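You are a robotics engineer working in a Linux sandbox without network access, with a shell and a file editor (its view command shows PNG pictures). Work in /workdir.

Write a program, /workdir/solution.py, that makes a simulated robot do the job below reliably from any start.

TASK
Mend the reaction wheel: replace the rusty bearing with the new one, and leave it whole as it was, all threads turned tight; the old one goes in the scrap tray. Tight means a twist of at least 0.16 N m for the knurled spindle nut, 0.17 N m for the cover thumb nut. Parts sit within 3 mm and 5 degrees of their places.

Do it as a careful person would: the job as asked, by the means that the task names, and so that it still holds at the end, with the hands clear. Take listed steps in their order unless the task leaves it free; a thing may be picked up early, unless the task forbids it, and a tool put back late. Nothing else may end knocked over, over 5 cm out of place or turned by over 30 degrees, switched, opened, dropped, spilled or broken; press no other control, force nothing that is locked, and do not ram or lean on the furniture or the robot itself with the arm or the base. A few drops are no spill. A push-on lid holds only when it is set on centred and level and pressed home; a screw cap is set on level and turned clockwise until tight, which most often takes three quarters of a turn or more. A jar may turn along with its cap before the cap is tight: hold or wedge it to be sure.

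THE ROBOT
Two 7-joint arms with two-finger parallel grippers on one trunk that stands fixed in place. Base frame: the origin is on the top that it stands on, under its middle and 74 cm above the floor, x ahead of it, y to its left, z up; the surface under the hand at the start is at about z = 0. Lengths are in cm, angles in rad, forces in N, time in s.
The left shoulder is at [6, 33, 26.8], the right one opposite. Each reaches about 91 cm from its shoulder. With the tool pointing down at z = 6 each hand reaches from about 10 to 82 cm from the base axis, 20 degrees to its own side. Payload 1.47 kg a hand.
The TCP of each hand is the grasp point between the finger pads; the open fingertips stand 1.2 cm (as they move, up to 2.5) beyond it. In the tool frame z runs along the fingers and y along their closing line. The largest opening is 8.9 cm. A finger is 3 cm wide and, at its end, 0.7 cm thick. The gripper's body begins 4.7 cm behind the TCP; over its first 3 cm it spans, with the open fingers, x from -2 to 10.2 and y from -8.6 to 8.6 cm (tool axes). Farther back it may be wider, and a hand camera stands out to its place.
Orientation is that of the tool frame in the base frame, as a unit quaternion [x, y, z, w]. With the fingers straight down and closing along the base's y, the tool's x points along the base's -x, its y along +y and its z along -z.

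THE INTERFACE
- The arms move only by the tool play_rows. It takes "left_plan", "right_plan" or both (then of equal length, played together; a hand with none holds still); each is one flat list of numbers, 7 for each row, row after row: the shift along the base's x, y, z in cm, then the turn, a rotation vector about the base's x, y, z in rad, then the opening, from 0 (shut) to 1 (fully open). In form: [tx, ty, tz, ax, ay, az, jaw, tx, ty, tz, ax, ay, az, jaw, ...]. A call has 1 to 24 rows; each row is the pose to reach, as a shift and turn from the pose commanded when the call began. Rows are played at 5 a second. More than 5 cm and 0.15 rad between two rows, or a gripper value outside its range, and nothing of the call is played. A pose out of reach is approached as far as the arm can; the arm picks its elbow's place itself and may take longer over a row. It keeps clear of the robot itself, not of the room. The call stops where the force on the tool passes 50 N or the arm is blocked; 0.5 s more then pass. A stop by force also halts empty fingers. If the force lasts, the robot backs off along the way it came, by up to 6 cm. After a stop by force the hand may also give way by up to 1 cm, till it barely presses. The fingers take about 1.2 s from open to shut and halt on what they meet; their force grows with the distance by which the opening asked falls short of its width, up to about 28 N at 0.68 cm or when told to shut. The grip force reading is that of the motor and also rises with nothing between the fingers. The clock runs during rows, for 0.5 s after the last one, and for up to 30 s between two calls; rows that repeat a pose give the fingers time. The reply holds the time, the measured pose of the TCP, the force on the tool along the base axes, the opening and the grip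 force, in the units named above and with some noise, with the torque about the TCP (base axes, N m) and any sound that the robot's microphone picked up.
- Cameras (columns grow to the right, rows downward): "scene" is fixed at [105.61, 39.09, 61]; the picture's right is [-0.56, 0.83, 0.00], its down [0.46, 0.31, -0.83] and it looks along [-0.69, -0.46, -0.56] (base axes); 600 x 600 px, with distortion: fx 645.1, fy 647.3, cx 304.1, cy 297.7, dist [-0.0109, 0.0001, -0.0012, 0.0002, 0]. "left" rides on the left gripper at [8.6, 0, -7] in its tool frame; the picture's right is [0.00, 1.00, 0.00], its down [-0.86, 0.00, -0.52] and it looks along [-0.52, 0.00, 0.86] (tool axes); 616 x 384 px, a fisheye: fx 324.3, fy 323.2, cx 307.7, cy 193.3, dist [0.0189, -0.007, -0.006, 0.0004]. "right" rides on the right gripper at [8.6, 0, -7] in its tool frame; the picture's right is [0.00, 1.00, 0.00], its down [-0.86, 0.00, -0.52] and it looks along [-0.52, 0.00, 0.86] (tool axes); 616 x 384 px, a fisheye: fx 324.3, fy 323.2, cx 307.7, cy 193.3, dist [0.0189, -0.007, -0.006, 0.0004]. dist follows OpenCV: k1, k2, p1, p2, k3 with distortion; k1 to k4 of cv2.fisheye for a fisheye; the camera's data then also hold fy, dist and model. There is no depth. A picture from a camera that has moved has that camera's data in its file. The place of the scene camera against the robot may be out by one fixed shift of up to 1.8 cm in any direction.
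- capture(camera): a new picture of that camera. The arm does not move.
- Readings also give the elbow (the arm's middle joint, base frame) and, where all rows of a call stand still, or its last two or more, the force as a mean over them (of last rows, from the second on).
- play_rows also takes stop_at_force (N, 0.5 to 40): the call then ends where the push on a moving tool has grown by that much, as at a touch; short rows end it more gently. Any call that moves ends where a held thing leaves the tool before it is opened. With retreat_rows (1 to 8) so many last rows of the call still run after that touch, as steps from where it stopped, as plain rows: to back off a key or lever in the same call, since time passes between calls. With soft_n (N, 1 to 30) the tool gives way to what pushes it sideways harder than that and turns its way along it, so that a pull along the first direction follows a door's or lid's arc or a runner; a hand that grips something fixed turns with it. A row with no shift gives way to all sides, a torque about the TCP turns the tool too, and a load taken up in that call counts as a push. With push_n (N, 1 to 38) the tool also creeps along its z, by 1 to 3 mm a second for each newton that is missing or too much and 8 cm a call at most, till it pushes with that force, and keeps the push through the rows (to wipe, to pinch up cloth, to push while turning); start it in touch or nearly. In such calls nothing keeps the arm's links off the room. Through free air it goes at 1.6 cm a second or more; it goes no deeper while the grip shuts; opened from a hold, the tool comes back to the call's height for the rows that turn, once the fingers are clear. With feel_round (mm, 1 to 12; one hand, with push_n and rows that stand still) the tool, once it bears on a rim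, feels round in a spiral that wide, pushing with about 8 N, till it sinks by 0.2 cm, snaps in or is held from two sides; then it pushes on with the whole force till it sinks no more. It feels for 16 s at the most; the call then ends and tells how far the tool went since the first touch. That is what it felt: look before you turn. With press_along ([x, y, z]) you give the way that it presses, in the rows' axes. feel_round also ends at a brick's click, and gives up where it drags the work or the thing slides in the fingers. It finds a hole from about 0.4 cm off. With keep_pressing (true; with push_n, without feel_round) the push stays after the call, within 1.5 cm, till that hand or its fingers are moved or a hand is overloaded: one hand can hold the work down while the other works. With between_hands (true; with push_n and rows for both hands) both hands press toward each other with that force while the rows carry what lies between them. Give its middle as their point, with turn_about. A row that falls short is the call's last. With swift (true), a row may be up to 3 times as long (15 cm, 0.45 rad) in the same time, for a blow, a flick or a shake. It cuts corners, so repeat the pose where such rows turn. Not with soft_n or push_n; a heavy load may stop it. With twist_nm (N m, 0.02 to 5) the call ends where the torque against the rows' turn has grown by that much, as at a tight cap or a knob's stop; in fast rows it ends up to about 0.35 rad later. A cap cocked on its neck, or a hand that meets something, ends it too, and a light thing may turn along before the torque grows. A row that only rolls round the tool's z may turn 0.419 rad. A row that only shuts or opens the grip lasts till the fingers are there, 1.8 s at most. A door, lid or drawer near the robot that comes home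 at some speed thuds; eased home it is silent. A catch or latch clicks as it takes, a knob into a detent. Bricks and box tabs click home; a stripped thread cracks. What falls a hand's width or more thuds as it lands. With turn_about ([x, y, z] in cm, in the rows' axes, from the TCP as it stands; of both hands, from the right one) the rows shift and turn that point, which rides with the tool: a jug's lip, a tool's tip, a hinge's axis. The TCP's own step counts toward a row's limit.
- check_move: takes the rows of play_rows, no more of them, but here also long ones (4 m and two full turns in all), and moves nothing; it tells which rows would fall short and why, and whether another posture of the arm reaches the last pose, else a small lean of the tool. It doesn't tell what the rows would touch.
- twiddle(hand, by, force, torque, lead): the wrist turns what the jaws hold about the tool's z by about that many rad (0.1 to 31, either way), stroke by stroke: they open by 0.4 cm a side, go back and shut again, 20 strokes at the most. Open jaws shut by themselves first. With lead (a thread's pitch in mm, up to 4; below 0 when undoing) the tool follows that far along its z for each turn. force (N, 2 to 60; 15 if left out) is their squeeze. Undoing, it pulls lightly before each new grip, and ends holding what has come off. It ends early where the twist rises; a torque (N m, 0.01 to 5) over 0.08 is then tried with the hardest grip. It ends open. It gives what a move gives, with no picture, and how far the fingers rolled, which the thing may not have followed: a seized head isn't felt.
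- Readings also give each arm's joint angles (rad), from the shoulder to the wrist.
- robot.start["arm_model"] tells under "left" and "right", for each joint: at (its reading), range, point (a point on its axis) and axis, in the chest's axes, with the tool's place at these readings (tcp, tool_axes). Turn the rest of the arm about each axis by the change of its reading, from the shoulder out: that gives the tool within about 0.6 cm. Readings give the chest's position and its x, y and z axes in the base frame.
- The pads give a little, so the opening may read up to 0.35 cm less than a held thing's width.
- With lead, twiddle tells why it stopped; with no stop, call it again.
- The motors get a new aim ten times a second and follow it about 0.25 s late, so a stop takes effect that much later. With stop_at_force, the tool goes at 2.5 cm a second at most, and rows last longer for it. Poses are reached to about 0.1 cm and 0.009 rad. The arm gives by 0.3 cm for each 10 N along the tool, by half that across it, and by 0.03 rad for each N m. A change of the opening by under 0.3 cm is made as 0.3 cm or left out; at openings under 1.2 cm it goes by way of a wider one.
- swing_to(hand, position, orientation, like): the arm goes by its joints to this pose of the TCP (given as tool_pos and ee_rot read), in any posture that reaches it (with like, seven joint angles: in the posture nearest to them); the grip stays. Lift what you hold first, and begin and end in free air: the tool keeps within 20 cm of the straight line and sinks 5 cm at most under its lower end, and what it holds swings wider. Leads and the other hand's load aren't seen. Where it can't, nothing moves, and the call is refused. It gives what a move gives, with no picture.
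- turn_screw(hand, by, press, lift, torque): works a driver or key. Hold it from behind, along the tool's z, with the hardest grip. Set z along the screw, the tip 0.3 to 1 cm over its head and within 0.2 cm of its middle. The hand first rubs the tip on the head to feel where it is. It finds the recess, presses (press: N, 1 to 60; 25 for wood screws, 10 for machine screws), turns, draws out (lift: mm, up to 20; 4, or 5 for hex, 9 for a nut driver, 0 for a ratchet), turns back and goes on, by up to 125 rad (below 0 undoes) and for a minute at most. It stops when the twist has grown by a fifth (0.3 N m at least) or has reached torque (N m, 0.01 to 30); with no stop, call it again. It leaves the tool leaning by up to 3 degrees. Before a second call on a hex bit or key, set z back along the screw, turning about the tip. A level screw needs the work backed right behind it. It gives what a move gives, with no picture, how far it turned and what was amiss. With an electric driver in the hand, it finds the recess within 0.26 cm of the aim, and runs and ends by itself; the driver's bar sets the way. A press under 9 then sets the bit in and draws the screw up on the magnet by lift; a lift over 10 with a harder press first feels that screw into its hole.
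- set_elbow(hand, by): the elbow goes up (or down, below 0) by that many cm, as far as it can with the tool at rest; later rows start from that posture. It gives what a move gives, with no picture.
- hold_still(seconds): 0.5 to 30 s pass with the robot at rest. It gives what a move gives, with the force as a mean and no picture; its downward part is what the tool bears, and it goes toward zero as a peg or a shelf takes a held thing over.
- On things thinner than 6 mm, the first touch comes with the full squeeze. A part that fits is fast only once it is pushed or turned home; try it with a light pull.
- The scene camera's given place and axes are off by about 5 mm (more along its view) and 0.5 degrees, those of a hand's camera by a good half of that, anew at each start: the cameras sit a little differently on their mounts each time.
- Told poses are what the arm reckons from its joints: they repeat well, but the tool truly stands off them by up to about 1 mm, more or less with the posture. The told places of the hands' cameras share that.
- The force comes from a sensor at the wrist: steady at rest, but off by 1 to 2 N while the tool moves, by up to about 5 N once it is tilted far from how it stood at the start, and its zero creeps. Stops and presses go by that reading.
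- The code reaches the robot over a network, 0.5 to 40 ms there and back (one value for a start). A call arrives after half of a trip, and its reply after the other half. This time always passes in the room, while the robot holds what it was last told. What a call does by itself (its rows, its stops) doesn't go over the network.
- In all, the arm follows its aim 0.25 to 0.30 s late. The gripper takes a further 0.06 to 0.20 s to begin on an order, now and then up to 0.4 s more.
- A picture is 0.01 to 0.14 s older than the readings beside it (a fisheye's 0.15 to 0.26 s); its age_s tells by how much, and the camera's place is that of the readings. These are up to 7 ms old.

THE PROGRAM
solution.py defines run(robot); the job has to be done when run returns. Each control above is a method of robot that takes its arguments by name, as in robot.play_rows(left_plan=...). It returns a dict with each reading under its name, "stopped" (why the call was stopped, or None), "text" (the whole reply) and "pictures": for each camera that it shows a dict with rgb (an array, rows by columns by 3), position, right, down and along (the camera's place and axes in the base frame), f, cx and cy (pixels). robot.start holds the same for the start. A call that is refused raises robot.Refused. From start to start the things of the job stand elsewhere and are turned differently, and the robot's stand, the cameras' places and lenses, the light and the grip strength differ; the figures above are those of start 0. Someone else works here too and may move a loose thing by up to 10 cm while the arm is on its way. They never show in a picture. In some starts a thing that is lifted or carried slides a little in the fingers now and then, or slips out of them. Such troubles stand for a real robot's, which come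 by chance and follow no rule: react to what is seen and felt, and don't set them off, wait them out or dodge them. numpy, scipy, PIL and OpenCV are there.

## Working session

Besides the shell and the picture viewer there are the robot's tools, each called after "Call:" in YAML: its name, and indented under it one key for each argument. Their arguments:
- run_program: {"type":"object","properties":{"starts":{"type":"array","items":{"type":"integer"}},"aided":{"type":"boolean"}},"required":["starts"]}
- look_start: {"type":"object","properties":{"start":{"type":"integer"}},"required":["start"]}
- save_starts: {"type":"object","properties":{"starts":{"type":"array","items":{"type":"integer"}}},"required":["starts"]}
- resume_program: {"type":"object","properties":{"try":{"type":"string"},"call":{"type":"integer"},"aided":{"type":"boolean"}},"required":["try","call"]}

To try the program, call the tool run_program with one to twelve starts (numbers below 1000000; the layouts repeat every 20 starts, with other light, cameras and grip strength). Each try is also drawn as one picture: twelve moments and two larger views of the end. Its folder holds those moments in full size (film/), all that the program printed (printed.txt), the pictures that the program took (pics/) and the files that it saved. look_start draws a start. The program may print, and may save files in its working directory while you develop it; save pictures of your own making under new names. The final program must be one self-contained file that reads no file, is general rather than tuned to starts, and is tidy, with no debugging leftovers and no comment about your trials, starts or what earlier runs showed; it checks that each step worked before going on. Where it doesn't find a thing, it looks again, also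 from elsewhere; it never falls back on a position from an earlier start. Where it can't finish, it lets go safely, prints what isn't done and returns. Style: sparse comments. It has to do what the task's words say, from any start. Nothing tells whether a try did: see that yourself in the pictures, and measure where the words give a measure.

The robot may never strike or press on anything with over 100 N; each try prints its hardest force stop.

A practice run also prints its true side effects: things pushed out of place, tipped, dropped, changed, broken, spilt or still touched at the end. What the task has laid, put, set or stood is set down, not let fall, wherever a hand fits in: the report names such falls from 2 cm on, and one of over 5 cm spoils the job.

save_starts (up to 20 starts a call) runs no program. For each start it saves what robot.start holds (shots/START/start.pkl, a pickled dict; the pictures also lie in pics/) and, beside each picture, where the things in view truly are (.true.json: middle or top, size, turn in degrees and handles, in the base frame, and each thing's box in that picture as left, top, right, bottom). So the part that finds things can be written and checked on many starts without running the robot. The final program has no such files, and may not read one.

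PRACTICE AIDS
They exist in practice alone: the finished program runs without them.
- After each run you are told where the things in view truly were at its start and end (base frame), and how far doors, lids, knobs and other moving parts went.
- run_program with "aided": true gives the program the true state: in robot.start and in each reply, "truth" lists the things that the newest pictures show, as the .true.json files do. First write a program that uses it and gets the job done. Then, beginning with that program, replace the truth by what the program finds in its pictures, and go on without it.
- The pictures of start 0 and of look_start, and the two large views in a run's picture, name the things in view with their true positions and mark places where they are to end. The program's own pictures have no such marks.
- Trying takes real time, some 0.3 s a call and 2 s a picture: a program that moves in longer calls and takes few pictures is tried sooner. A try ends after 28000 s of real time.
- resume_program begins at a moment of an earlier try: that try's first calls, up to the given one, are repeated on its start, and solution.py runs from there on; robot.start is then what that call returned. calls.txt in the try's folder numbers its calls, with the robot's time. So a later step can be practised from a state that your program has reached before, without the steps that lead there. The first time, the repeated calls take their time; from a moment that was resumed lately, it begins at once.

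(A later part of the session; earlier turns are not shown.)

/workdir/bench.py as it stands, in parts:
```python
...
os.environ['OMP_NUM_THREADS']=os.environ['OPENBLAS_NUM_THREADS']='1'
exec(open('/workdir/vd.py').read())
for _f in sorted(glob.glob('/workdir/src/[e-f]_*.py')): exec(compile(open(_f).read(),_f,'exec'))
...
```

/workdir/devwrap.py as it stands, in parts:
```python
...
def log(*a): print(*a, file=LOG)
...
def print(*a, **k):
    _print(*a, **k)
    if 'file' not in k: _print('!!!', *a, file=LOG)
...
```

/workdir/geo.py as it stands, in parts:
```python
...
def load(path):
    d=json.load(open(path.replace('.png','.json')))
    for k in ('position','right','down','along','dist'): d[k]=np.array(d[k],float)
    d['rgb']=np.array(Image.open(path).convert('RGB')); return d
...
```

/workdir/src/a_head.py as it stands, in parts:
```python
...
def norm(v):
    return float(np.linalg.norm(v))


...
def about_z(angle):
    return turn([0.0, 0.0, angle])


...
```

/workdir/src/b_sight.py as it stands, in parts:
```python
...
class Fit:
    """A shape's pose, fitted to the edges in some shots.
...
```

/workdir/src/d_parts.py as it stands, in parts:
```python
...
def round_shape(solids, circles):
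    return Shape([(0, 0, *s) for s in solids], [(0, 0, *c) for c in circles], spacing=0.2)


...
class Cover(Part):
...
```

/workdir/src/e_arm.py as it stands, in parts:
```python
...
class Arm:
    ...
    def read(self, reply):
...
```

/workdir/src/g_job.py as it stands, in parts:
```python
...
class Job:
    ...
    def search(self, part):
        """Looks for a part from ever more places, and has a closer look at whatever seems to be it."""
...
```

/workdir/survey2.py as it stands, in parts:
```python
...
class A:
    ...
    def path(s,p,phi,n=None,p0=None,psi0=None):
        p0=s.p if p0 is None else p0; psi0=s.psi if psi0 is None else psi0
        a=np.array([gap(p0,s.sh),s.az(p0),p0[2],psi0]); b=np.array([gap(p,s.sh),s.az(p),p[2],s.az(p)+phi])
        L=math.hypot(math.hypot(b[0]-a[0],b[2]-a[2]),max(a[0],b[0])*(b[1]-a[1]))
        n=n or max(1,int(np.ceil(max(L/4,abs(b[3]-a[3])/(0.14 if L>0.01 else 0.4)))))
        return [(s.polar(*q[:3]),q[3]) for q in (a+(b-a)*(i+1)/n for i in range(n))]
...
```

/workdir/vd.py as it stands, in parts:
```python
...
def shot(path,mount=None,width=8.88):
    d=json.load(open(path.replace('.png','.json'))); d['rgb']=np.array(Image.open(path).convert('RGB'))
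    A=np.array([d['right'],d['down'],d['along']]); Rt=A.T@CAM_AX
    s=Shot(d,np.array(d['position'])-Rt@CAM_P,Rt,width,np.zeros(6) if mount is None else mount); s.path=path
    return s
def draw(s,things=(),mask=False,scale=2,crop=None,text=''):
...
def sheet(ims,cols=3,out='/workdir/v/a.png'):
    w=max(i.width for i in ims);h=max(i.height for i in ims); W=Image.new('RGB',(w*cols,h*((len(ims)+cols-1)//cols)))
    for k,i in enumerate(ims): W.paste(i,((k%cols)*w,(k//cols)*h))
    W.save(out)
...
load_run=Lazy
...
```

Call:
run_program:
  starts: [320,321,322,323,324,325,326,327,332,333,337,338]
  aided: true

```text
start 320: the program ran to its end; ended at 1734 s after 1189 calls; force stops 0; side effects: rw nut0 on the floor; rw nut1 on the floor; picture: runs/041_start320/film.png
truly, at the start (base frame, cm): new bearing middle [66.8, 2.5, 0.7], turned -43.0 degrees; domed wheel cover middle [55.5, 3.7, 6.9], turned -180.0 degrees; cover thumb nut middle [62.3, 3.7, 6.6], turned -180.0 degrees; cover thumb nut middle [48.7, 3.7, 6.6], turned -180.0 degrees; scrap top [29.2, -13.7, 0.4], turned -144.0 degrees; scrap tray middle [29.2, -13.7, 1.3], turned -144.0 degrees; leaflet middle [65.1, -21.0, 13.3], turned -167.0 degrees
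truly, at the end (base frame, cm): domed wheel cover middle [55.5, 3.7, 6.9], turned -180.0 degrees; cover thumb nut middle [21.4, 60.4, -72.8], turned -167.0 degrees; rusty bearing middle [29.2, -13.6, 1.1], turned -74.0 degrees; scrap top [29.2, -13.7, 0.4], turned -144.0 degrees; wiring chart middle [55.5, -53.6, 13.3], turned 0.0 degrees
the thumb nut slipped out of the fingers
the thumb nut slipped out of the fingers
the cover slipped out of the fingers
the spindle nut slipped out of the fingers
the rusty bearing slipped out of the fingers
the flywheel slipped out of the fingers
the thumb nut slipped out of the fingers
the thumb nut was not found
the thumb nut was not found
the thumb nut was not found
Stopped: giving up on the thumb nut. Not done: fit the thumb nut; fit the thumb nut; check that the first thumb nut is still tight.

start 321: the program ran to its end; ended at 1657 s after 1006 calls; force stops 0; side effects: none; picture: runs/041_start321/film.png
truly, at the start (base frame, cm): new bearing middle [54.2, 34.7, 0.7], turned 31.0 degrees; domed wheel cover middle [29.6, 20.6, 6.9], turned -135.0 degrees; cover thumb nut middle [34.4, 25.5, 6.6], turned -135.0 degrees; cover thumb nut middle [24.7, 15.8, 6.6], turned -135.0 degrees; scrap top [14.6, -3.8, 0.4], turned -162.0 degrees; leaflet middle [52.5, 10.0, 13.3], turned -127.0 degrees; wiring chart middle [70.1, -19.9, 13.3], turned 45.0 degrees; scrap tray middle [14.6, -3.8, 1.3], turned -162.0 degrees
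truly, at the end (base frame, cm): domed wheel cover middle [29.5, 20.6, 6.9], turned -135.0 degrees; cover thumb nut middle [34.4, 25.5, 6.6], turned -57.0 degrees; cover thumb nut middle [24.7, 15.8, 6.6], turned 83.0 degrees; rusty bearing middle [14.5, -3.8, 1.1], turned -166.0 degrees; scrap top [14.6, -3.8, 0.4], turned -162.0 degrees
the thumb nut slipped out of the fingers
the cover slipped out of the fingers
the spindle nut slipped out of the fingers
the flywheel slipped out of the fingers
the new bearing slipped out of the fingers
the fingers met something at the new bearing
the flywheel slipped out of the fingers
the spindle nut slipped out of the fingers
the cover slipped out of the fingers
the thumb nut slipped out of the fingers
the thumb nut lay so that the hand could not take it
The wheel is mended and the rusty bearing lies in the tray.

start 322: the program ran to its end; ended at 668 s after 433 calls; force stops 0; side effects: none; picture: runs/041_start322/film.png
truly, at the start (base frame, cm): new bearing middle [25.8, 5.3, 0.7], turned 6.0 degrees; domed wheel cover middle [44.5, -3.7, 6.9], turned 0.0 degrees; cover thumb nut middle [37.7, -3.7, 6.6], turned 0.0 degrees; cover thumb nut middle [51.3, -3.7, 6.6], turned 0.0 degrees; scrap top [76.0, -8.7, 0.4], turned 1.0 degrees; leaflet middle [56.4, 26.5, 13.3], turned -4.0 degrees; wiring chart middle [44.5, 53.6, 13.3], turned 180.0 degrees
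truly, at the end (base frame, cm): new bearing middle [25.8, 5.3, 0.7], turned 6.0 degrees; domed wheel cover middle [44.5, -3.7, 6.9], turned 0.0 degrees; cover thumb nut middle [6.2, 68.2, 1.2], turned -78.0 degrees; cover thumb nut middle [44.6, -18.1, 1.0], turned -32.0 degrees; scrap top [76.0, -8.7, 0.4], turned 1.0 degrees; wiring chart middle [44.5, 53.6, 13.3], turned 180.0 degrees
the thumb nut slipped out of the fingers
the thumb nut was not found
the thumb nut was not found
the thumb nut was not found
Stopped: giving up on the thumb nut. Not done: take off the thumb nut; take off the cover; take off the spindle nut; take off the flywheel; lay the rusty bearing in the tray; fit the new bearing; fit the flywheel; fit the spindle nut; fit the cover; fit the thumb nut; fit the thumb nut; check that the first thumb nut is still tight.

start 323: the program ran to its end; ended at 1888 s after 1131 calls; force stops 0; side effects: none; picture: runs/041_start323/film.png
truly, at the start (base frame, cm): new bearing middle [21.1, 26.2, 0.7], turned -132.0 degrees; domed wheel cover middle [21.3, 10.5, 6.9], turned -90.0 degrees; cover thumb nut middle [21.3, 17.3, 6.6], turned -90.0 degrees; cover thumb nut middle [21.3, 3.7, 6.6], turned -90.0 degrees; scrap top [18.8, -22.1, 0.4], turned -84.0 degrees; leaflet middle [51.4, 1.7, 13.3], turned -92.0 degrees; wiring chart middle [78.6, 10.5, 13.3], turned 90.0 degrees
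truly, at the end (base frame, cm): new bearing middle [21.3, 10.5, 3.7], turned 96.0 degrees; brass flywheel middle [21.3, 10.6, 4.7], turned -91.0 degrees; domed wheel cover middle [21.3, 10.6, 6.9], turned -90.0 degrees; knurled spindle nut middle [21.3, 10.5, 7.0], turned -5.0 degrees; cover thumb nut middle [21.3, 17.3, 6.6], turned -138.0 degrees; cover thumb nut middle [21.3, 3.7, 6.6], turned -164.0 degrees; rusty bearing middle [18.5, -22.1, 1.1], turned -156.0 degrees; scrap top [18.5, -22.1, 0.4], turned -84.0 degrees
the thumb nut slipped out of the fingers
the thumb nut slipped out of the fingers
the cover slipped out of the fingers
the spindle nut slipped out of the fingers
the fingers met something at the spindle nut
the new bearing slipped out of the fingers
the spindle nut slipped out of the fingers
the cover slipped out of the fingers
the thumb nut slipped out of the fingers
the thumb nut slipped out of the fingers
the right arm met something
The wheel is mended and the rusty bearing lies in the tray.

start 324: the program ran to its end; ended at 1926 s after 1234 calls; force stops 0; side effects: none; picture: runs/041_start324/film.png
truly, at the start (base frame, cm): new bearing middle [35.6, 26.0, 0.7], turned -25.0 degrees; domed wheel cover middle [29.6, 13.6, 6.9], turned -135.0 degrees; cover thumb nut middle [34.4, 18.4, 6.6], turned -135.0 degrees; cover thumb nut middle [24.7, 8.8, 6.6], turned -135.0 degrees; scrap top [17.0, -7.5, 0.4], turned -158.0 degrees; leaflet middle [51.5, 1.9, 13.3], turned -137.0 degrees; scrap tray middle [17.0, -7.5, 1.3], turned -158.0 degrees
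truly, at the end (base frame, cm): domed wheel cover middle [29.6, 13.6, 6.9], turned -135.0 degrees; cover thumb nut middle [34.4, 18.4, 6.6], turned -151.0 degrees; cover thumb nut middle [24.7, 8.8, 6.6], turned -26.0 degrees; rusty bearing middle [16.9, -7.4, 1.1], turned 158.0 degrees; scrap top [17.0, -7.5, 0.4], turned -158.0 degrees
the thumb nut slipped out of the fingers
the fingers met something at the thumb nut
the fingers met something at the thumb nut
the fingers met something at the thumb nut
the fingers met something at the thumb nut
the fingers met something at the thumb nut
the fingers met something at the thumb nut
the fingers met something at the thumb nut
the fingers met something at the thumb nut
the thumb nut slipped out of the fingers
the spindle nut slipped out of the fingers
the flywheel slipped out of the fingers
the rusty bearing slipped out of the fingers
the flywheel slipped out of the fingers
the spindle nut slipped out of the fingers
the cover slipped out of the fingers
the thumb nut slipped out of the fingers
the thumb nut slipped out of the fingers
The wheel is mended and the rusty bearing lies in the tray.

start 325: the program ran to its end; ended at 1475 s after 1054 calls; force stops 0; side effects: none; picture: runs/041_start325/film.png
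truly, at the start (base frame, cm): new bearing middle [36.8, 18.9, 0.7], turned -25.0 degrees; domed wheel cover middle [26.3, 15.5, 6.9], turned -90.0 degrees; cover thumb nut middle [26.3, 22.3, 6.6], turned -90.0 degrees; cover thumb nut middle [26.3, 8.7, 6.6], turned -90.0 degrees; scrap top [23.4, -18.5, 0.4], turned -62.0 degrees; leaflet middle [54.5, 20.7, 13.3], turned -94.0 degrees; scrap tray middle [23.4, -18.5, 1.3], turned -62.0 degrees
truly, at the end (base frame, cm): brass flywheel middle [26.3, 15.5, 4.7], turned -86.0 degrees; domed wheel cover middle [36.8, 32.5, 1.7], turned -41.0 degrees; knurled spindle nut middle [26.3, 15.5, 7.0], turned 3.0 degrees; cover thumb nut middle [21.9, -2.0, 1.0], turned -118.0 degrees; cover thumb nut middle [30.8, -1.6, 1.2], turned 121.0 degrees; rusty bearing middle [23.3, -18.3, 1.1], turned 99.0 degrees; scrap top [23.4, -18.5, 0.4], turned -62.0 degrees
the thumb nut slipped out of the fingers
the cover slipped out of the fingers
the spindle nut slipped out of the fingers
the rusty bearing slipped out of the fingers
the new bearing slipped out of the fingers
the cover slipped out of the fingers
the fingers missed the cover
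the fingers missed the cover
the fingers missed the cover
the fingers missed the cover
the fingers missed the cover
the fingers missed the cover
the fingers missed the cover
the fingers missed the cover
the fingers missed the cover
the fingers missed the cover
the fingers missed the cover
Stopped: giving up on the cover. Not done: fit the cover; fit the thumb nut; fit the thumb nut; check that the first thumb nut is still tight.

start 326: the program ran to its end; ended at 716 s after 524 calls; force stops 0; side effects: none; picture: runs/041_start326/film.png
truly, at the start (base frame, cm): new bearing middle [47.2, 33.7, 0.7], turned 105.0 degrees; domed wheel cover middle [33.1, 17.1, 6.9], turned -135.0 degrees; cover thumb nut middle [37.9, 21.9, 6.6], turned -135.0 degrees; cover thumb nut middle [28.3, 12.3, 6.6], turned -135.0 degrees; scrap top [20.6, -3.9, 0.4], turned -75.0 degrees; leaflet middle [45.9, -7.7, 13.3], turned -133.0 degrees; scrap tray middle [20.6, -3.9, 1.3], turned -75.0 degrees; wiring chart middle [73.6, -23.4, 13.3], turned 45.0 degrees
truly, at the end (base frame, cm): new bearing middle [47.2, 33.7, 0.7], turned 105.0 degrees; domed wheel cover middle [33.1, 17.1, 6.9], turned -135.0 degrees; cover thumb nut middle [109.9, 24.3, 1.2], turned -6.0 degrees; cover thumb nut middle [28.3, 12.3, 6.6], turned -135.0 degrees; scrap top [20.6, -3.9, 0.4], turned -75.0 degrees
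the thumb nut slipped out of the fingers
the thumb nut was not found
the thumb nut was not found
the thumb nut was not found
Stopped: giving up on the thumb nut. Not done: take off the thumb nut; take off the thumb nut; take off the cover; take off the spindle nut; take off the flywheel; lay the rusty bearing in the tray; fit the new bearing; fit the flywheel; fit the spindle nut; fit the cover; fit the thumb nut; fit the thumb nut; check that the first thumb nut is still tight.

start 327: the program ran to its end; ended at 2371 s after 1517 calls; force stops 0; side effects: none; picture: runs/041_start327/film.png
truly, at the start (base frame, cm): new bearing middle [20.0, -13.2, 0.7], turned -2.0 degrees; domed wheel cover middle [8.7, -10.5, 6.9], turned 90.0 degrees; cover thumb nut middle [8.7, -17.3, 6.6], turned 90.0 degrees; cover thumb nut middle [8.7, -3.7, 6.6], turned 90.0 degrees; scrap top [11.4, 12.7, 0.4], turned -145.0 degrees
truly, at the end (base frame, cm): new bearing middle [8.7, -10.5, 3.7], turned 43.0 degrees; domed wheel cover middle [8.7, -10.5, 6.9], turned 90.0 degrees; cover thumb nut middle [8.7, -17.3, 6.6], turned -90.0 degrees; cover thumb nut middle [8.7, -3.7, 6.6], turned 173.0 degrees; rusty bearing middle [11.2, 12.8, 1.1], turned 158.0 degrees; scrap top [11.4, 12.7, 0.4], turned -145.0 degrees
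the thumb nut slipped out of the fingers
the flywheel slipped out of the fingers
the rusty bearing slipped out of the fingers
the flywheel slipped out of the fingers
the spindle nut slipped out of the fingers
the spindle nut shifted in the fingers
the spindle nut shifted in the fingers
the spindle nut shifted in the fingers
the spindle nut shifted in the fingers
the spindle nut shifted in the fingers
the spindle nut shifted in the fingers
the spindle nut shifted in the fingers
the spindle nut shifted in the fingers
the spindle nut shifted in the fingers
the spindle nut shifted in the fingers
the thumb nut slipped out of the fingers
The wheel is mended and the rusty bearing lies in the tray.

start 332: the program ran to its end; ended at 635 s after 412 calls; force stops 0; side effects: none; picture: runs/041_start332/film.png
truly, at the start (base frame, cm): new bearing middle [61.8, 9.1, 0.7], turned 6.0 degrees; domed wheel cover middle [45.5, 3.7, 6.9], turned -180.0 degrees; cover thumb nut middle [52.3, 3.7, 6.6], turned -180.0 degrees; cover thumb nut middle [38.7, 3.7, 6.6], turned -180.0 degrees; scrap top [18.4, -8.6, 0.4], turned -159.0 degrees; leaflet middle [55.2, -16.4, 13.3], turned 178.0 degrees; scrap tray middle [18.4, -8.6, 1.3], turned -159.0 degrees
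truly, at the end (base frame, cm): new bearing middle [61.8, 9.1, 0.7], turned 6.0 degrees; brass flywheel middle [23.8, -22.4, 1.6], turned -139.0 degrees; domed wheel cover middle [23.0, 11.6, 1.7], turned 129.0 degrees; knurled spindle nut middle [56.2, 21.8, 0.8], turned -177.0 degrees; cover thumb nut middle [37.6, 18.2, 1.0], turned 129.0 degrees; cover thumb nut middle [45.6, 18.6, 1.0], turned -166.0 degrees; rusty bearing middle [45.5, 3.7, 3.7], turned 180.0 degrees; scrap top [18.4, -8.6, 0.4], turned -159.0 degrees; wiring chart middle [45.5, -53.6, 13.3], turned 0.0 degrees
the thumb nut slipped out of the fingers
the spindle nut slipped out of the fingers
the flywheel slipped out of the fingers
it found no way there; nothing moved
it found no way there; nothing moved
it found no way there; nothing moved
it found no way there; nothing moved
it found no way there; nothing moved
it found no way there; nothing moved
it found no way there; nothing moved
it found no way there; nothing moved
it found no way there; nothing moved
it found no way there; nothing moved
it found no way there; nothing moved
Stopped: giving up on the flywheel. Not done: take off the flywheel; lay the rusty bearing in the tray; fit the new bearing; fit the flywheel; fit the spindle nut; fit the cover; fit the thumb nut; fit the thumb nut; check that the first thumb nut is still tight.
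it found no way there; nothing moved

start 333: the program ran to its end; ended at 2023 s after 1291 calls; force stops 0; side effects: none; picture: runs/041_start333/film.png
truly, at the start (base frame, cm): new bearing middle [29.6, 21.5, 0.7], turned -69.0 degrees; domed wheel cover middle [22.5, 13.6, 6.9], turned -135.0 degrees; cover thumb nut middle [27.3, 18.4, 6.6], turned -135.0 degrees; cover thumb nut middle [17.7, 8.8, 6.6], turned -135.0 degrees; scrap top [9.7, -17.4, 0.4], turned -150.0 degrees; leaflet middle [44.7, -3.1, 13.3], turned -146.0 degrees
truly, at the end (base frame, cm): domed wheel cover middle [22.5, 13.5, 6.9], turned -135.0 degrees; cover thumb nut middle [27.3, 18.4, 6.6], turned 151.0 degrees; cover thumb nut middle [17.7, 8.8, 6.6], turned -8.0 degrees; rusty bearing middle [9.6, -17.4, 1.1], turned 96.0 degrees; scrap top [9.7, -17.4, 0.4], turned -150.0 degrees
the thumb nut slipped out of the fingers
the cover slipped out of the fingers
the spindle nut slipped out of the fingers
the flywheel slipped out of the fingers
the rusty bearing slipped out of the fingers
no way to get the hand there
the fingers met something at the new bearing
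the new bearing slipped out of the fingers
the flywheel slipped out of the fingers
the spindle nut shifted in the fingers
the spindle nut shifted in the fingers
the cover slipped out of the fingers
the thumb nut slipped out of the fingers
the thumb nut slipped out of the fingers
the thumb nut slipped out of the fingers
The wheel is mended and the rusty bearing lies in the tray.

start 337: the program ran to its end; ended at 1664 s after 1057 calls; force stops 0; side effects: none; picture: runs/041_start337/film.png
truly, at the start (base frame, cm): new bearing middle [38.5, 14.3, 0.7], turned -36.0 degrees; domed wheel cover middle [29.6, 20.6, 6.9], turned -135.0 degrees; cover thumb nut middle [34.4, 25.5, 6.6], turned -135.0 degrees; cover thumb nut middle [24.7, 15.8, 6.6], turned -135.0 degrees; scrap top [13.7, 8.2, 0.4], turned -180.0 degrees; leaflet middle [51.2, 4.6, 13.3], turned -133.0 degrees; wiring chart middle [70.1, -19.9, 13.3], turned 45.0 degrees
truly, at the end (base frame, cm): domed wheel cover middle [29.5, 20.7, 6.9], turned -135.0 degrees; cover thumb nut middle [34.4, 25.5, 6.6], turned -92.0 degrees; cover thumb nut middle [24.7, 15.8, 6.6], turned 178.0 degrees; rusty bearing middle [13.5, 8.2, 1.1], turned 140.0 degrees; scrap top [13.2, 8.1, 0.4], turned 179.0 degrees
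the thumb nut slipped out of the fingers
the cover slipped out of the fingers
the flywheel slipped out of the fingers
the rusty bearing slipped out of the fingers
the spindle nut slipped out of the fingers
the cover slipped out of the fingers
the thumb nut slipped out of the fingers
the thumb nut slipped out of the fingers
The wheel is mended and the rusty bearing lies in the tray.

start 338: the program ran to its end; ended at 1378 s after 807 calls; force stops 0; side effects: none; picture: runs/041_start338/film.png
truly, at the start (base frame, cm): new bearing middle [69.0, 6.2, 0.7], turned 26.0 degrees; domed wheel cover middle [55.5, 3.7, 6.9], turned -180.0 degrees; cover thumb nut middle [62.3, 3.7, 6.6], turned -180.0 degrees; cover thumb nut middle [48.7, 3.7, 6.6], turned -180.0 degrees; scrap top [28.3, -6.3, 0.4], turned 152.0 degrees; scrap tray middle [28.3, -6.3, 1.3], turned 152.0 degrees; leaflet middle [64.2, -21.4, 13.3], turned -170.0 degrees
truly, at the end (base frame, cm): domed wheel cover middle [55.6, 3.7, 6.9], turned 180.0 degrees; cover thumb nut middle [62.3, 3.7, 6.6], turned -71.0 degrees; cover thumb nut middle [48.7, 3.7, 6.6], turned -78.0 degrees; rusty bearing middle [28.1, -5.3, 1.1], turned 99.0 degrees; scrap top [28.2, -5.5, 0.4], turned 156.0 degrees; wiring chart middle [55.5, -53.6, 13.3], turned 0.0 degrees
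the thumb nut slipped out of the fingers
the cover slipped out of the fingers
the spindle nut slipped out of the fingers
the flywheel slipped out of the fingers
the new bearing slipped out of the fingers
the cover slipped out of the fingers
The wheel is mended and the rusty bearing lies in the tray.
```

```bash
cd /workdir && grep -h "DROP thumb" runs/041_start32[026]/log.txt; echo; python3 - <<'EOF'
import re
def show(s, pat, first, N, w=150):
    n=0;on=False;k=0
    print('==',s)
    for l in open(f'/workdir/runs/041_start{s}/log.txt'):
        if l[0].isdigit(): n=int(l.split()[0])
        if re.search(first,l): on=True
        if on and re.search(pat,l):
            print(n,l.strip()[:w]); k+=1
            if k>=N: break
show(325,'DROP|fallen|!!!|sight|close_on|feel_to','DROP cover on',16,190)
show(332,'.','DROP flywheel off',0+1)
EOF
grep -n -B12 -m1 "REFUSED" runs/041_start332/log.txt | cut -c1-250
```

```text
   DROP thumb nut off row 10 at [53.12 13.07 9.75] from wheel 9.7
   DROP thumb nut off row 2 at [61.50 4.48 12.95] from wheel 6.0
   DROP thumb nut on row 10 at [62.32 3.68 12.70] from wheel 6.8
   DROP thumb nut off row 1 at [36.75 -3.73 11.49] from wheel 7.8
   DROP thumb nut off row 3 at [40.12 22.50 11.49] from wheel 8.9

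== 325
641 DROP cover on row 17 at [25.96 25.12 14.28] from wheel 9.7
642 !!! the cover slipped out of the fingers
657 sight cover shot 73 span 0.4 NONE err [-10.46 -17.06 5.15] yaw -41.0 tilt 180 BAD
657 fallen cover shot 73 n 3 span 16 at [36.94 32.54 4.69] tilt 0 sup 0.31 err [0.14 0.04 2.99] yaw -41.0 tilt 180 BAD
669 fallen cover shot 76 n 3 span 4.37 at [36.88 32.52 4.61] tilt 0 sup 0.34 err [0.08 0.02 2.91] yaw -41.0 tilt 180 BAD
682 682 986 l feel_to<come_down<pick_up<hold 7 stop_=7 [36.91 32.53 5.92] h-0.73 l0.006 F[0.1 0.7 0.5] T[-0.09 0.02 -0.01] w6.16 j-0.49 e56
683 683 988 l close_on<pick_up<hold_well<put 2  [36.91 32.53 5.91] h-0.73 l0.006 F[-0.2 0.7 0.4] T[-0.09 -0.03 -0.01] w0.00 j-0.49 e56
684 !!! the fingers missed the cover
686 686 995 l feel_to<back_off 18 stop_=14 [36.89 32.52 12.97] h-0.73 l0.006 F[0.2 0.9 0.7] T[-0.13 0.05 -0.02] w5.57 j-0.43 e54
698 fallen cover shot 79 n 3 span 16 at [36.88 32.53 4.62] tilt 0 sup 0.37 err [0.08 0.03 2.92] yaw -41.0 tilt 180 BAD
710 fallen cover shot 82 n 3 span 4.37 at [36.88 32.53 4.60] tilt 0 sup 0.35 err [0.08 0.03 2.90] yaw -41.0 tilt 180 BAD
718 718 1033 l feel_to<come_down<pick_up<hold 7 stop_=7 [36.90 32.50 5.94] h-0.73 l0.002 F[0.0 0.6 0.5] T[-0.08 0.01 -0.01] w6.16 j-0.45 e56
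719 719 1035 l close_on<pick_up<hold_well<put 2  [36.89 32.50 5.92] h-0.73 l0.002 F[-0.1 0.6 0.5] T[-0.11 -0.01 -0.01] w0.00 j-0.45 e56
720 !!! the fingers missed the cover
722 722 1042 l feel_to<back_off 18 stop_=14 [36.89 32.49 13.02] h-0.73 l0.002 F[-0.1 0.3 0.2] T[-0.04 -0.01 -0.02] w5.52 j-0.38 e54
734 fallen cover shot 85 n 3 span 16 at [36.91 32.53 4.60] tilt 0 sup 0.37 err [0.11 0.03 2.90] yaw -41.0 tilt 180 BAD
== 332
292 DROP flywheel off row 11 at [46.63 7.28 13.48] from wheel 3.7
279-349 567 r travel<pass_over<put_aside 7  [28.39 -3.82 25.99] h0.00 l1.571 F[1.0 1.2 0.9] T[-0.05 0.03 0.10] w6.00 j-2.85 e49   
280-351 569 r travel<pass_over<put_aside 6  [32.16 8.60 26.00] h1.42 l1.569 F[1.4 1.3 0.3] T[-0.03 0.03 0.12] w6.00 j-2.95 e56   
281-352 571 r pass_over<put_aside 8 stop_=6 [33.17 11.44 25.99] h1.74 l1.568 F[1.0 0.8 0.3] T[-0.03 0.02 0.10] w6.00 j-2.92 e56   
282-353 572 r pass_over<put_aside 2  [33.18 11.43 25.97] h2.21 l1.570 F[1.0 0.8 0.5] T[-0.02 -0.01 0.07] w3.55 j-2.92 e56   
283-354 574 l set_opening<pass_over<put_asid 1  [34.81 16.62 26.02] h-2.51 l1.570 F[0.3 -0.5 -1.4] T[-0.05 0.08 -0.08] w4.48 j-2.60 e55   
284-355 575 l draw_apart<pass_over<put_aside 7  [38.96 29.98 25.98] h0.00 l1.571 F[-0.2 -0.7 -0.3] T[-0.02 0.08 -0.03] w4.56 j-2.71 e52   
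285-357 579 l travel<straighten<draw_apart<p 15  [38.96 29.98 26.00] h-1.87 l0.004 F[0.3 -0.7 -0.7] T[0.14 0.03 0.00] w4.56 j-1.75 e55   
286-359 584 l travel<draw_apart<pass_over<pu 24  [28.95 52.29 37.99] h0.70 l0.002 F[0.2 -0.8 -0.5] T[0.13 0.05 0.00] w4.56 j0.06 e54   
287-360 586 l travel<draw_apart<pass_over<pu 2  [28.96 52.28 37.99] h0.70 l0.002 F[0.3 -0.9 -0.6] T[0.16 0.05 0.00] w4.56 j0.06 e54   
288-361 588 r draw_apart<pass_over<put_aside 7  [29.02 -1.92 26.06] h1.56 l1.564 F[0.9 1.2 0.3] T[-0.16 0.07 0.07] w3.55 j-2.90 e51   
289-363 592 r travel<straighten<draw_apart<p 15  [29.12 -1.88 26.04] h1.27 l0.006 F[0.2 0.6 -4.4] T[-0.10 -0.02 0.00] w3.55 j-2.82 e49   
290-364 594 r reset_posture<straighten<draw_ 2  [29.08 -2.12 29.08] h1.27 l0.008 F[0.3 0.6 -4.8] T[-0.10 0.03 -0.01] w3.55 j-2.76 e48  REACH 
291:365 swing_to reset_posture<straighten<draw_ REFUSED it found no way there; nothing moved
```

```bash
cd /workdir && cat > sw.py <<'EOF'
import re,sys
run,s,first,pat,N,w=sys.argv[1:7]
n=0;on=False;k=0
for l in open(f'/workdir/runs/{run}_start{s}/log.txt'):
    if l[0].isdigit(): n=int(l.split()[0])
    if re.search(first,l): on=True
    if on and re.search(pat,l):
        print('' if l[0].isdigit() else n,l.strip()[:int(w)]); k+=1
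        if k>=int(N): break
EOF
python3 sw.py 041 327 'DROP spindle nut on' 'DROP|fallen|!!!|sight|check_load|laid' 22 135; echo; python3 sw.py 041 324 'DROP thumb nut' 'DROP|fallen|!!!|sight|STOP' 14 175; echo;  grep -B3 "right arm met" runs/041_start323/log.txt | cut -c1-330
```

```text
566 DROP spindle nut on row 8 at [14.68 -9.78 11.65] from wheel 6.1
567 !!! the spindle nut slipped out of the fingers
582 sight spindle nut shot 60 span 0.4 NONE err [-12.72 -1.79 6.20] yaw 117.0 tilt 180 BAD
582 fallen spindle nut shot 60 n 3 span 16 at [21.35 -8.90 1.46] tilt 0 sup 0.33 err [-0.05 -0.10 0.66] yaw 117.0 tilt 180 BAD
594 fallen spindle nut shot 63 n 3 span 2.42 at [21.40 -8.95 0.75] tilt 0 sup 0.58 err [0.00 -0.15 -0.05] yaw 117.0 tilt 180
600 sight spindle nut shot 64 span 1.5 at [21.39 -8.78 -0.00] yaw 0.0 sup 0.62 n 63 err [-0.01 0.02 -0.05] yaw 117.0 tilt 180
 615 950 r pause<check_load<confirm_load< hold  [8.70 -10.61 13.01] h2.06 l0.000 F[0.9 -0.9 -0.5] T[0.12 0.14 0.00] w2.73 j-0.05 e45
615 check_load True shot 65 [-0.10 0.00 1.11] lean -3.138 err [-0.05 -0.00 1.55] yaw 161.0 tilt 180 BAD
635 fallen spindle nut shot 68 n 3 span 2.42 at [28.65 -10.13 0.75] tilt 0 sup 0.60 err [-0.05 -0.13 -0.05] yaw 88.0 tilt 180
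635 laid spindle nut  tilt 0 err [-0.05 -0.13 -0.05] yaw 88.0 tilt 180
635 !!! the spindle nut shifted in the fingers
643 sight spindle nut shot 69 span 1.5 at [28.70 -10.02 -0.00] yaw 0.0 sup 0.68 n 63 err [0.00 -0.02 -0.05] yaw 88.0 tilt 180
 657 1007 r pause<check_load<confirm_load< hold  [8.66 -10.61 12.88] h2.07 l0.004 F[1.0 -0.9 -0.7] T[0.14 0.15 -0.01] w2.73 j-0.07 e45
657 check_load True shot 70 [-0.05 0.00 0.98] lean -3.141 err [-0.02 0.05 1.65] yaw 162.0 tilt 180 BAD
677 fallen spindle nut shot 73 n 3 span 2.42 at [28.62 -10.16 0.75] tilt 0 sup 0.61 err [0.02 -0.06 -0.05] yaw 89.0 tilt 180
677 laid spindle nut  tilt 0 err [0.02 -0.06 -0.05] yaw 89.0 tilt 180
677 !!! the spindle nut shifted in the fingers
685 sight spindle nut shot 74 span 1.5 at [28.69 -10.07 -0.00] yaw 0.0 sup 0.71 n 63 err [0.09 0.03 -0.05] yaw 89.0 tilt 180
 700 1066 r pause<check_load<confirm_load< hold  [8.73 -10.60 12.93] h2.09 l0.006 F[0.9 -0.9 -1.0] T[0.15 0.14 0.00] w2.73 j-0.07 e44
700 check_load True shot 75 [-0.11 -0.00 1.15] lean -3.137 err [0.08 0.01 1.53] yaw 163.0 tilt 180 BAD
720 fallen spindle nut shot 78 n 3 span 2.42 at [28.75 -10.12 0.75] tilt 0 sup 0.63 truth -
720 laid spindle nut  tilt 0 truth -

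88 DROP thumb nut off row 8 at [32.68 14.30 13.75] from wheel 3.2
89 !!! the thumb nut slipped out of the fingers
103 sight thumb nut shot 18 span 0.4 NONE err [-9.08 -5.58 -0.20] yaw -80.0 tilt 92 BAD
103 fallen thumb nut shot 18 n 3 span 16 at [33.77 14.49 6.77] tilt 90 sup 0.45 err [-0.03 0.09 -0.03] yaw -80.0 tilt 92
115 fallen thumb nut shot 21 n 3 span 2.36 at [33.74 14.51 6.77] tilt 90 sup 0.44 err [-0.06 0.11 -0.03] yaw -80.0 tilt 92
 122 181 l feel_to<come_down<pick_up<put_ 9 stop_=7 [33.09 14.24 8.99] h0.32 l0.004 F[0.4 0.2 -0.2] T[0.01 0.02 0.01] w3.56 j0.78 e56 STOP stopped in row 9 (left hand): the for
123 !!! the fingers met something at the thumb nut
137 sight thumb nut shot 24 span 0.4 NONE err [-9.08 -5.58 -0.20] yaw -80.0 tilt 92 BAD
137 fallen thumb nut shot 24 n 3 span 16 at [33.79 14.47 6.71] tilt 90 sup 0.46 err [-0.01 0.07 -0.09] yaw -80.0 tilt 92
149 fallen thumb nut shot 27 n 3 span 2.36 at [33.77 14.49 6.75] tilt 90 sup 0.47 err [-0.03 0.09 -0.05] yaw -80.0 tilt 92
 156 222 l feel_to<come_down<pick_up<put_ 9 stop_=7 [33.08 14.24 10.50] h0.31 l0.004 F[1.5 1.9 -1.6] T[0.05 -0.03 -0.05] w3.51 j0.79 e56 STOP stopped in row 5 (left hand): the 
157 !!! the fingers met something at the thumb nut
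170 sight thumb nut shot 30 span 0.4 NONE err [-9.08 -5.58 -0.20] yaw -80.0 tilt 92 BAD
170 fallen thumb nut shot 30 n 3 span 16 at [33.79 14.49 6.72] tilt 90 sup 0.48 err [-0.01 0.09 -0.08] yaw -80.0 tilt 92

1052 1685 r feel_to<start_thread<screw_on< 11 stop_=3 [21.29 17.31 9.62] h-2.97 l0.004 F[1.8 0.9 -0.8] T[-0.01 -0.17 -0.01] w2.36 j-2.34 e51 STOP stopped in row 6 (right hand): the force on the tool changed  
1053 1703 r feel_for_hole<start_thread<scr 2 push_=6 feel_=4 [21.35 17.33 8.96] h-2.92 l0.010 F[0.2 1.0 6.0] T[0.03 -0.08 0.00] w2.36 j-2.41 e50   {'the right tool went since the first touch': '[0.01, 0.0, -0.13]'}
1054 1706 r start_thread<screw_on<put_on 18 push_=4 twist=0.12 [21.25 17.24 8.90] h0.75 l0.012 F[-0.3 0.6 1.2] T[-0.02 -0.11 0.01] w2.32 j-0.07 e45 STOP stopped in row 12 (right hand): the arm was blocked (arm nea  
!!! the right arm met something
```

```bash
cd /workdir && ls runs/041_start325/pics | sed -n '150,156p'; cat vd.py | head -30; python3 - <<'EOF'
import pickle
S=pickle.load(open('/workdir/runs/041_start325/shots.pkl','rb'))
for k in (74,75,76): print(S[k]['n'],S[k]['hand'],S[k]['place'])
EOF
```

```text
520_left.png
527_left.json
527_left.png
545_left.json
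545_left.png
549_left.json
549_left.png
# offline helpers for vision work
import glob, json, os, sys, time, pickle
for _f in sorted(glob.glob('/workdir/src/[a-d]_*.py')): exec(compile(open(_f).read(),_f,'exec'))
from PIL import Image, ImageDraw
np.set_printoptions(precision=3,suppress=True,linewidth=170)
_o=pickle.load(open('/workdir/shots/0/start.pkl','rb')); _p=_o['pictures']['left']
_Rt=Rotation.from_quat(_o['left_ee_rot']).as_matrix()
CAM_AX=np.array([[0,1,0],[-0.8572,0,-0.515],[-0.515,0,0.8572]]); CAM_P=np.round((np.array(_p['position'])-_o['left_tool_pos'])@_Rt,2)
def shot(path,mount=None,width=8.88):
    d=json.load(open(path.replace('.png','.json'))); d['rgb']=np.array(Image.open(path).convert('RGB'))
    A=np.array([d['right'],d['down'],d['along']]); Rt=A.T@CAM_AX
    s=Shot(d,np.array(d['position'])-Rt@CAM_P,Rt,width,np.zeros(6) if mount is None else mount); s.path=path
    return s
def draw(s,things=(),mask=False,scale=2,crop=None,text=''):
    im=s.rgb.copy()
    if mask:
        X,Y=np.meshgrid(np.arange(-60,60,0.25),np.arange(-60,60,0.25)); P=np.stack([X+s.eye[0],Y+s.eye[1],0*X+s.eye[2]-30],-1)
        uv=s.project(P); ok=s.shows(P,uv); ins=(uv[...,0]>4)&(uv[...,0]<610)&(uv[...,1]>4)&(uv[...,1]<379)
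        q=uv[ins&~ok].round().astype(int); im[q[:,1],q[:,0],1]=160
    im=Image.fromarray(im).resize((616*scale,384*scale),Image.BICUBIC); D=ImageDraw.Draw(im); allp=[]
    for shape,place,axes in things:
        loc,w=shape.edges((s.eye-place)@axes); P=place+loc@axes.T; uv=s.project(P); ok=s.shows(P,uv)
        for u,v in (uv[ok]+0.5)*scale: D.ellipse([u-1,v-1,u+0.5,v+0.5],fill=(0,255,0)); allp.append((u,v))
    if crop and allp:
        c=(np.min(allp,0)+np.max(allp,0))/2; im=im.crop((int(c[0]-crop/2),int(c[1]-crop/2),int(c[0]+crop/2),int(c[1]+crop/2)))
    ImageDraw.Draw(im).text((3,3),text or '/'.join(s.path.split('/')[-3::2]),fill=(255,255,0))
    return im
def sheet(ims,cols=3,out='/workdir/v/a.png'):
    w=max(i.width for i in ims);h=max(i.height for i in ims); W=Image.new('RGB',(w*cols,h*((len(ims)+cols-1)//cols)))
    for k,i in enumerate(ims): W.paste(i,((k%cols)*w,(k//cols)*h))
662 left [36.95 32.53 16.62]
666 left [36.95 32.58 16.62]
670 left [36.94 32.55 16.66]
```

```bash
cd /workdir && sed -n 30,60p vd.py; cat > t40.py <<'EOF'
exec(open('/workdir/vd.py').read())
S=pickle.load(open('/workdir/runs/041_start325/shots.pkl','rb'))
pics=sorted(glob.glob('/workdir/runs/041_start325/pics/*_left.png')+glob.glob('/workdir/runs/041_start325/pics/*_right.png'),key=lambda p:int(os.path.basename(p).split('_')[0]))
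def byeye(k):
    return min(pics,key=lambda p:norm(np.array(json.load(open(p.replace('.png','.json')))['position'])-S[k]['eye']))
ims=[]
for k in (74,75,76,73):
    s=shot(byeye(k),S[k]['mount'],S[k]['width']); ims.append(draw(s,scale=1))
sheet(ims,2)
EOF
python3 t40.py
```

```text
    for k,i in enumerate(ims): W.paste(i,((k%cols)*w,(k//cols)*h))
    W.save(out)
def surveys():
    for d in sorted(glob.glob('/workdir/runs/01[45]_start*'),key=lambda d:int(d.split('start')[-1])):
        T=json.load(open(d+'/truth.json')); T.setdefault('scrap tray',[dict(centre=[*T['scrap'][0]['top'][:2],1.3],yaw=T['scrap'][0]['yaw'])] if 'scrap' in T else [dict(centre=[76,-8.7,1.3],yaw=0)]); T.setdefault('leaflet',[dict(centre=[-19.1,-4,13.3],yaw=90)]); M={'left':np.zeros(6),'right':np.zeros(6)}
        F=[f for f in sorted(glob.glob(d+'/pics/*t.png'))]
        S=[shot(f,M[f.split('_')[-1][:-4]]) for f in F]
        yield int(d.split('start')[-1]),T,S[:10],S[10:]
import resource; resource.setrlimit(resource.RLIMIT_AS,(3<<30,3<<30))
class Lazy:
    def __init__(s,d):
        s.M=M=pickle.load(open(f'/workdir/runs/{d}/shots.pkl','rb')); s.files=[]
        files=sorted(glob.glob(f'/workdir/runs/{d}/pics/*t.png'),key=lambda f:int(f.split('/')[-1].split('_')[0])); files=[f for f in files if not f.split('/')[-1].startswith('000_')]
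        eyes=np.array([json.load(open(f.replace('.png','.json')))['position'] for f in files]); free=np.ones(len(files),bool)
        for m in M:
            k=np.flatnonzero(free&(np.abs(eyes-m['eye']).max(1)<1e-6)) if len(files) else []
            s.files.append(files[k[0]] if len(k) else None); free[k[:1]]=False
    def __len__(s): return len(s.M)
    def __getitem__(s,i):
        if isinstance(i,slice): return [s[j] for j in range(*i.indices(len(s)))]
        f,m=s.files[i],s.M[i]
        if f is None: return None
        p=json.load(open(f.replace('.png','.json'))); p['rgb']=np.array(Image.open(f).convert('RGB'))
        mount=next((q['mount'] for q in s.M[::-1] if q['hand']==m['hand']))
        o=Shot(p,m['place'],m['axes'],m['width'],mount); o.path=f; o.meta=m; return o
load_run=Lazy
KIND={c.name:c for c in (ThumbNut,SpindleNut,Cover,Flywheel,NewBearing,OldBearing)}
TNAME = {'thumb nut': 'thumb nut', 'spindle nut': 'spindle nut', 'cover': 'wheel cover', 'flywheel': 'flywheel', 'new bearing': 'new bearing', 'rusty bearing': 'rusty'}
def true_parts(s):
    for t in s.meta['truth'] or []:
        for k,n in TNAME.items():
```

View /workdir/v/a.png

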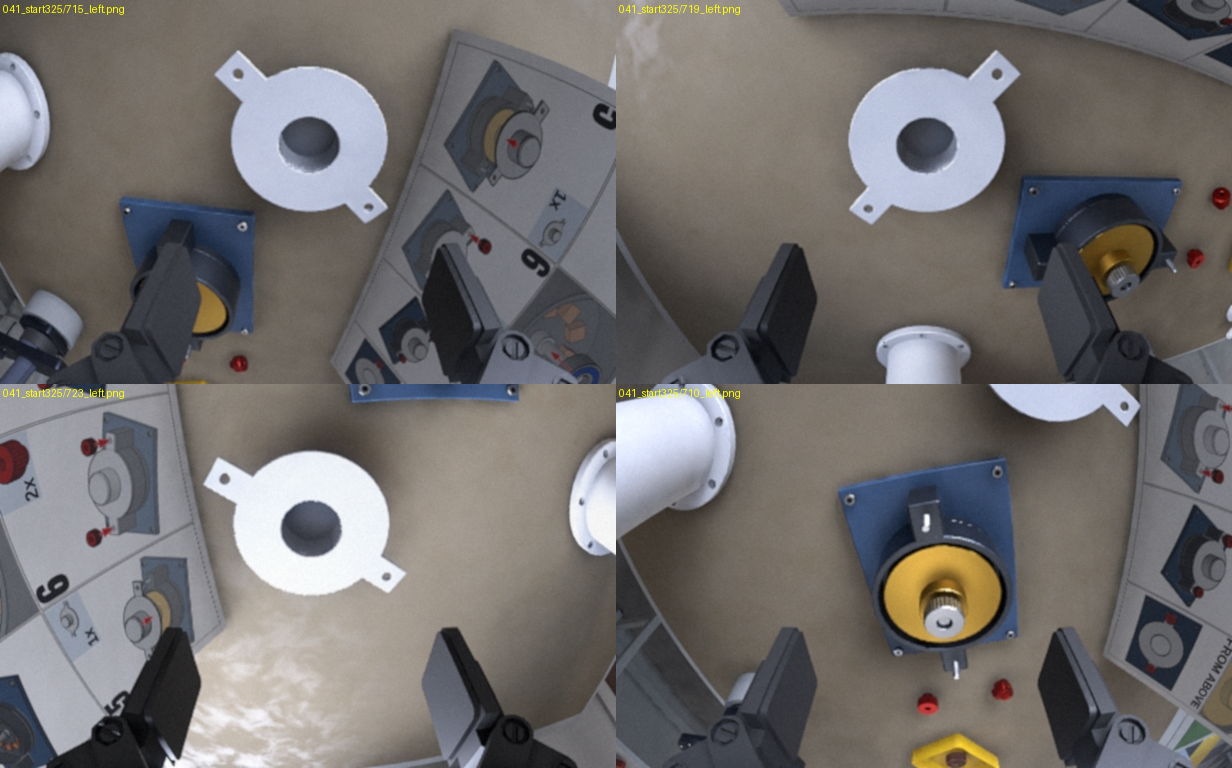

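```bash
cd /workdir && cat > t41.py <<'EOF'
exec(open('/workdir/vd.py').read())
R=load_run('041_start325'); shots=R[74:77]; c=Cover()
place,axes=np.array([36.88,32.52,3.35]),about_z(math.radians(-41))@np.diag([1,-1,-1.])
f=Fit(shots,c.body,place,axes,[0.3]*3+[0.15]*3,(6,4,3,2,1.5)); print(f.place,f.tilt,f.support)
for r in np.arange(1.9,2.45,0.05):
    g=Fit(shots,round_shape([(5.43,0,0.35)],[(r,0)]),f.place,f.axes,[0.05]*3+[0]*3,(2,1.5)); print('%.2f %.2f'%(r,g.support),g.count)
EOF
python3 t41.py; cat bench.py | head -40
```

```text
[36.879 32.508  3.307] 3.13416366538861 0.8055887818336487
1.90 0.05 177
1.95 0.09 183
2.00 0.62 186
2.05 0.89 192
2.10 0.64 195
2.15 0.44 201
2.20 0.05 207
2.25 0.07 210
2.30 0.07 216
2.35 0.08 216
2.40 0.03 216
2.45 0.02 216
import os
os.environ['OMP_NUM_THREADS']=os.environ['OPENBLAS_NUM_THREADS']='1'
exec(open('/workdir/vd.py').read())
for _f in sorted(glob.glob('/workdir/src/[e-f]_*.py')): exec(compile(open(_f).read(),_f,'exec'))
cv2.setNumThreads(1)
B=pickle.load(open('/workdir/bench.pkl','rb'))
def setup(b):
    part=KIND[b['name']](); parts=[]
    for name,place,axes,seated in b['parts']:
        p=KIND[name](); p.place,p.axes,p.seated=place,axes,seated
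        if place is not None and gap(p.centre,b['c'])>1.0 and not (p.large and not seated): parts.append(p)
    room=Room(parts); room.wheel,room.wheel_yaw,room.tray,room.tray_yaw=b['wheel'],b['wheel_yaw'],b['tray'],b['tray_yaw']; room.leaflet=b['leaflet'] and Leaflet(*b['leaflet'])
    solids=room.obstacles([STAND_BAR]); shots=[]
    for f,m in zip(b['files'],b['metas']):
        p=json.load(open(f.replace('.png','.json'))); p['rgb']=np.array(Image.open(f).convert('RGB'))
        s=Shot(p,m['place'],m['axes'],m['width'],m['mount']); s.screen=room.leaflet; s.path=f; shots.append(s)
    return part,shots,lambda point: gap(point,b['wheel'])<45 and all(s.distance(point)>(-0.7 if part.large else 0.2) for s in solids)
def judge(b,part,f):
    if not f: return 'none',''
    part.rest_at(f); e=part.centre-b['c']; dt=abs(math.degrees(part.tilt)-b['tilt'])
    if part.reversible: dt=min(dt,abs(180-math.degrees(part.tilt)-b['tilt']))
    txt='e%.1f,%.1f t%.0f s%.2f'%(norm(e[:2]),e[2],math.degrees(part.tilt),f.support)
    if b['span']>5: return ('ok' if norm(e[:2])<1.5 else 'false'),txt
    return ('ok' if norm(e[:2])<0.4 and abs(e[2])<0.4 and dt<14 else 'wrong'),txt
def one(i):
    b=B[i]; part,shots,allowed=setup(b); t=time.process_time()
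    if len(shots)<2: return i,'skip','',0
    f=find_fallen(shots,part,b['near'],b['span'],allowed)
    return (i,*judge(b,part,f),time.process_time()-t)
def neg(i):
    b=B[i]; part,shots,allowed=setup(b); t=time.process_time()
    if len(shots)<2: return i,'skip','',0
    f=find_fallen(shots,part,b['near'],b['span'],lambda p: allowed(p) and gap(p,b['c'])>part.radius+2.5)
    return i,'false' if f else 'ok','' if not f else 'at %s s%.2f'%(f.place.round(1),f.support),time.process_time()-t
def report(R):
    from collections import defaultdict
    G=defaultdict(list)
    for i,v,txt,t in R:
        if v!='skip': G[B[i]['name'],round(B[i]['span']/10)].append((i,v,txt,t))
    for k,v in sorted(G.items()): print(k,'%d/%d'%(sum(x[1]=='ok' for x in v),len(v)),'%.1fs'%np.mean([x[3] for x in v]),' | '.join('%d t%d z%.1f %s %s'%(i,B[i]['tilt'],B[i]['c'][2],w,txt) for i,w,txt,_ in v if w!='ok')[:int(os.environ.get('W',900))])
```

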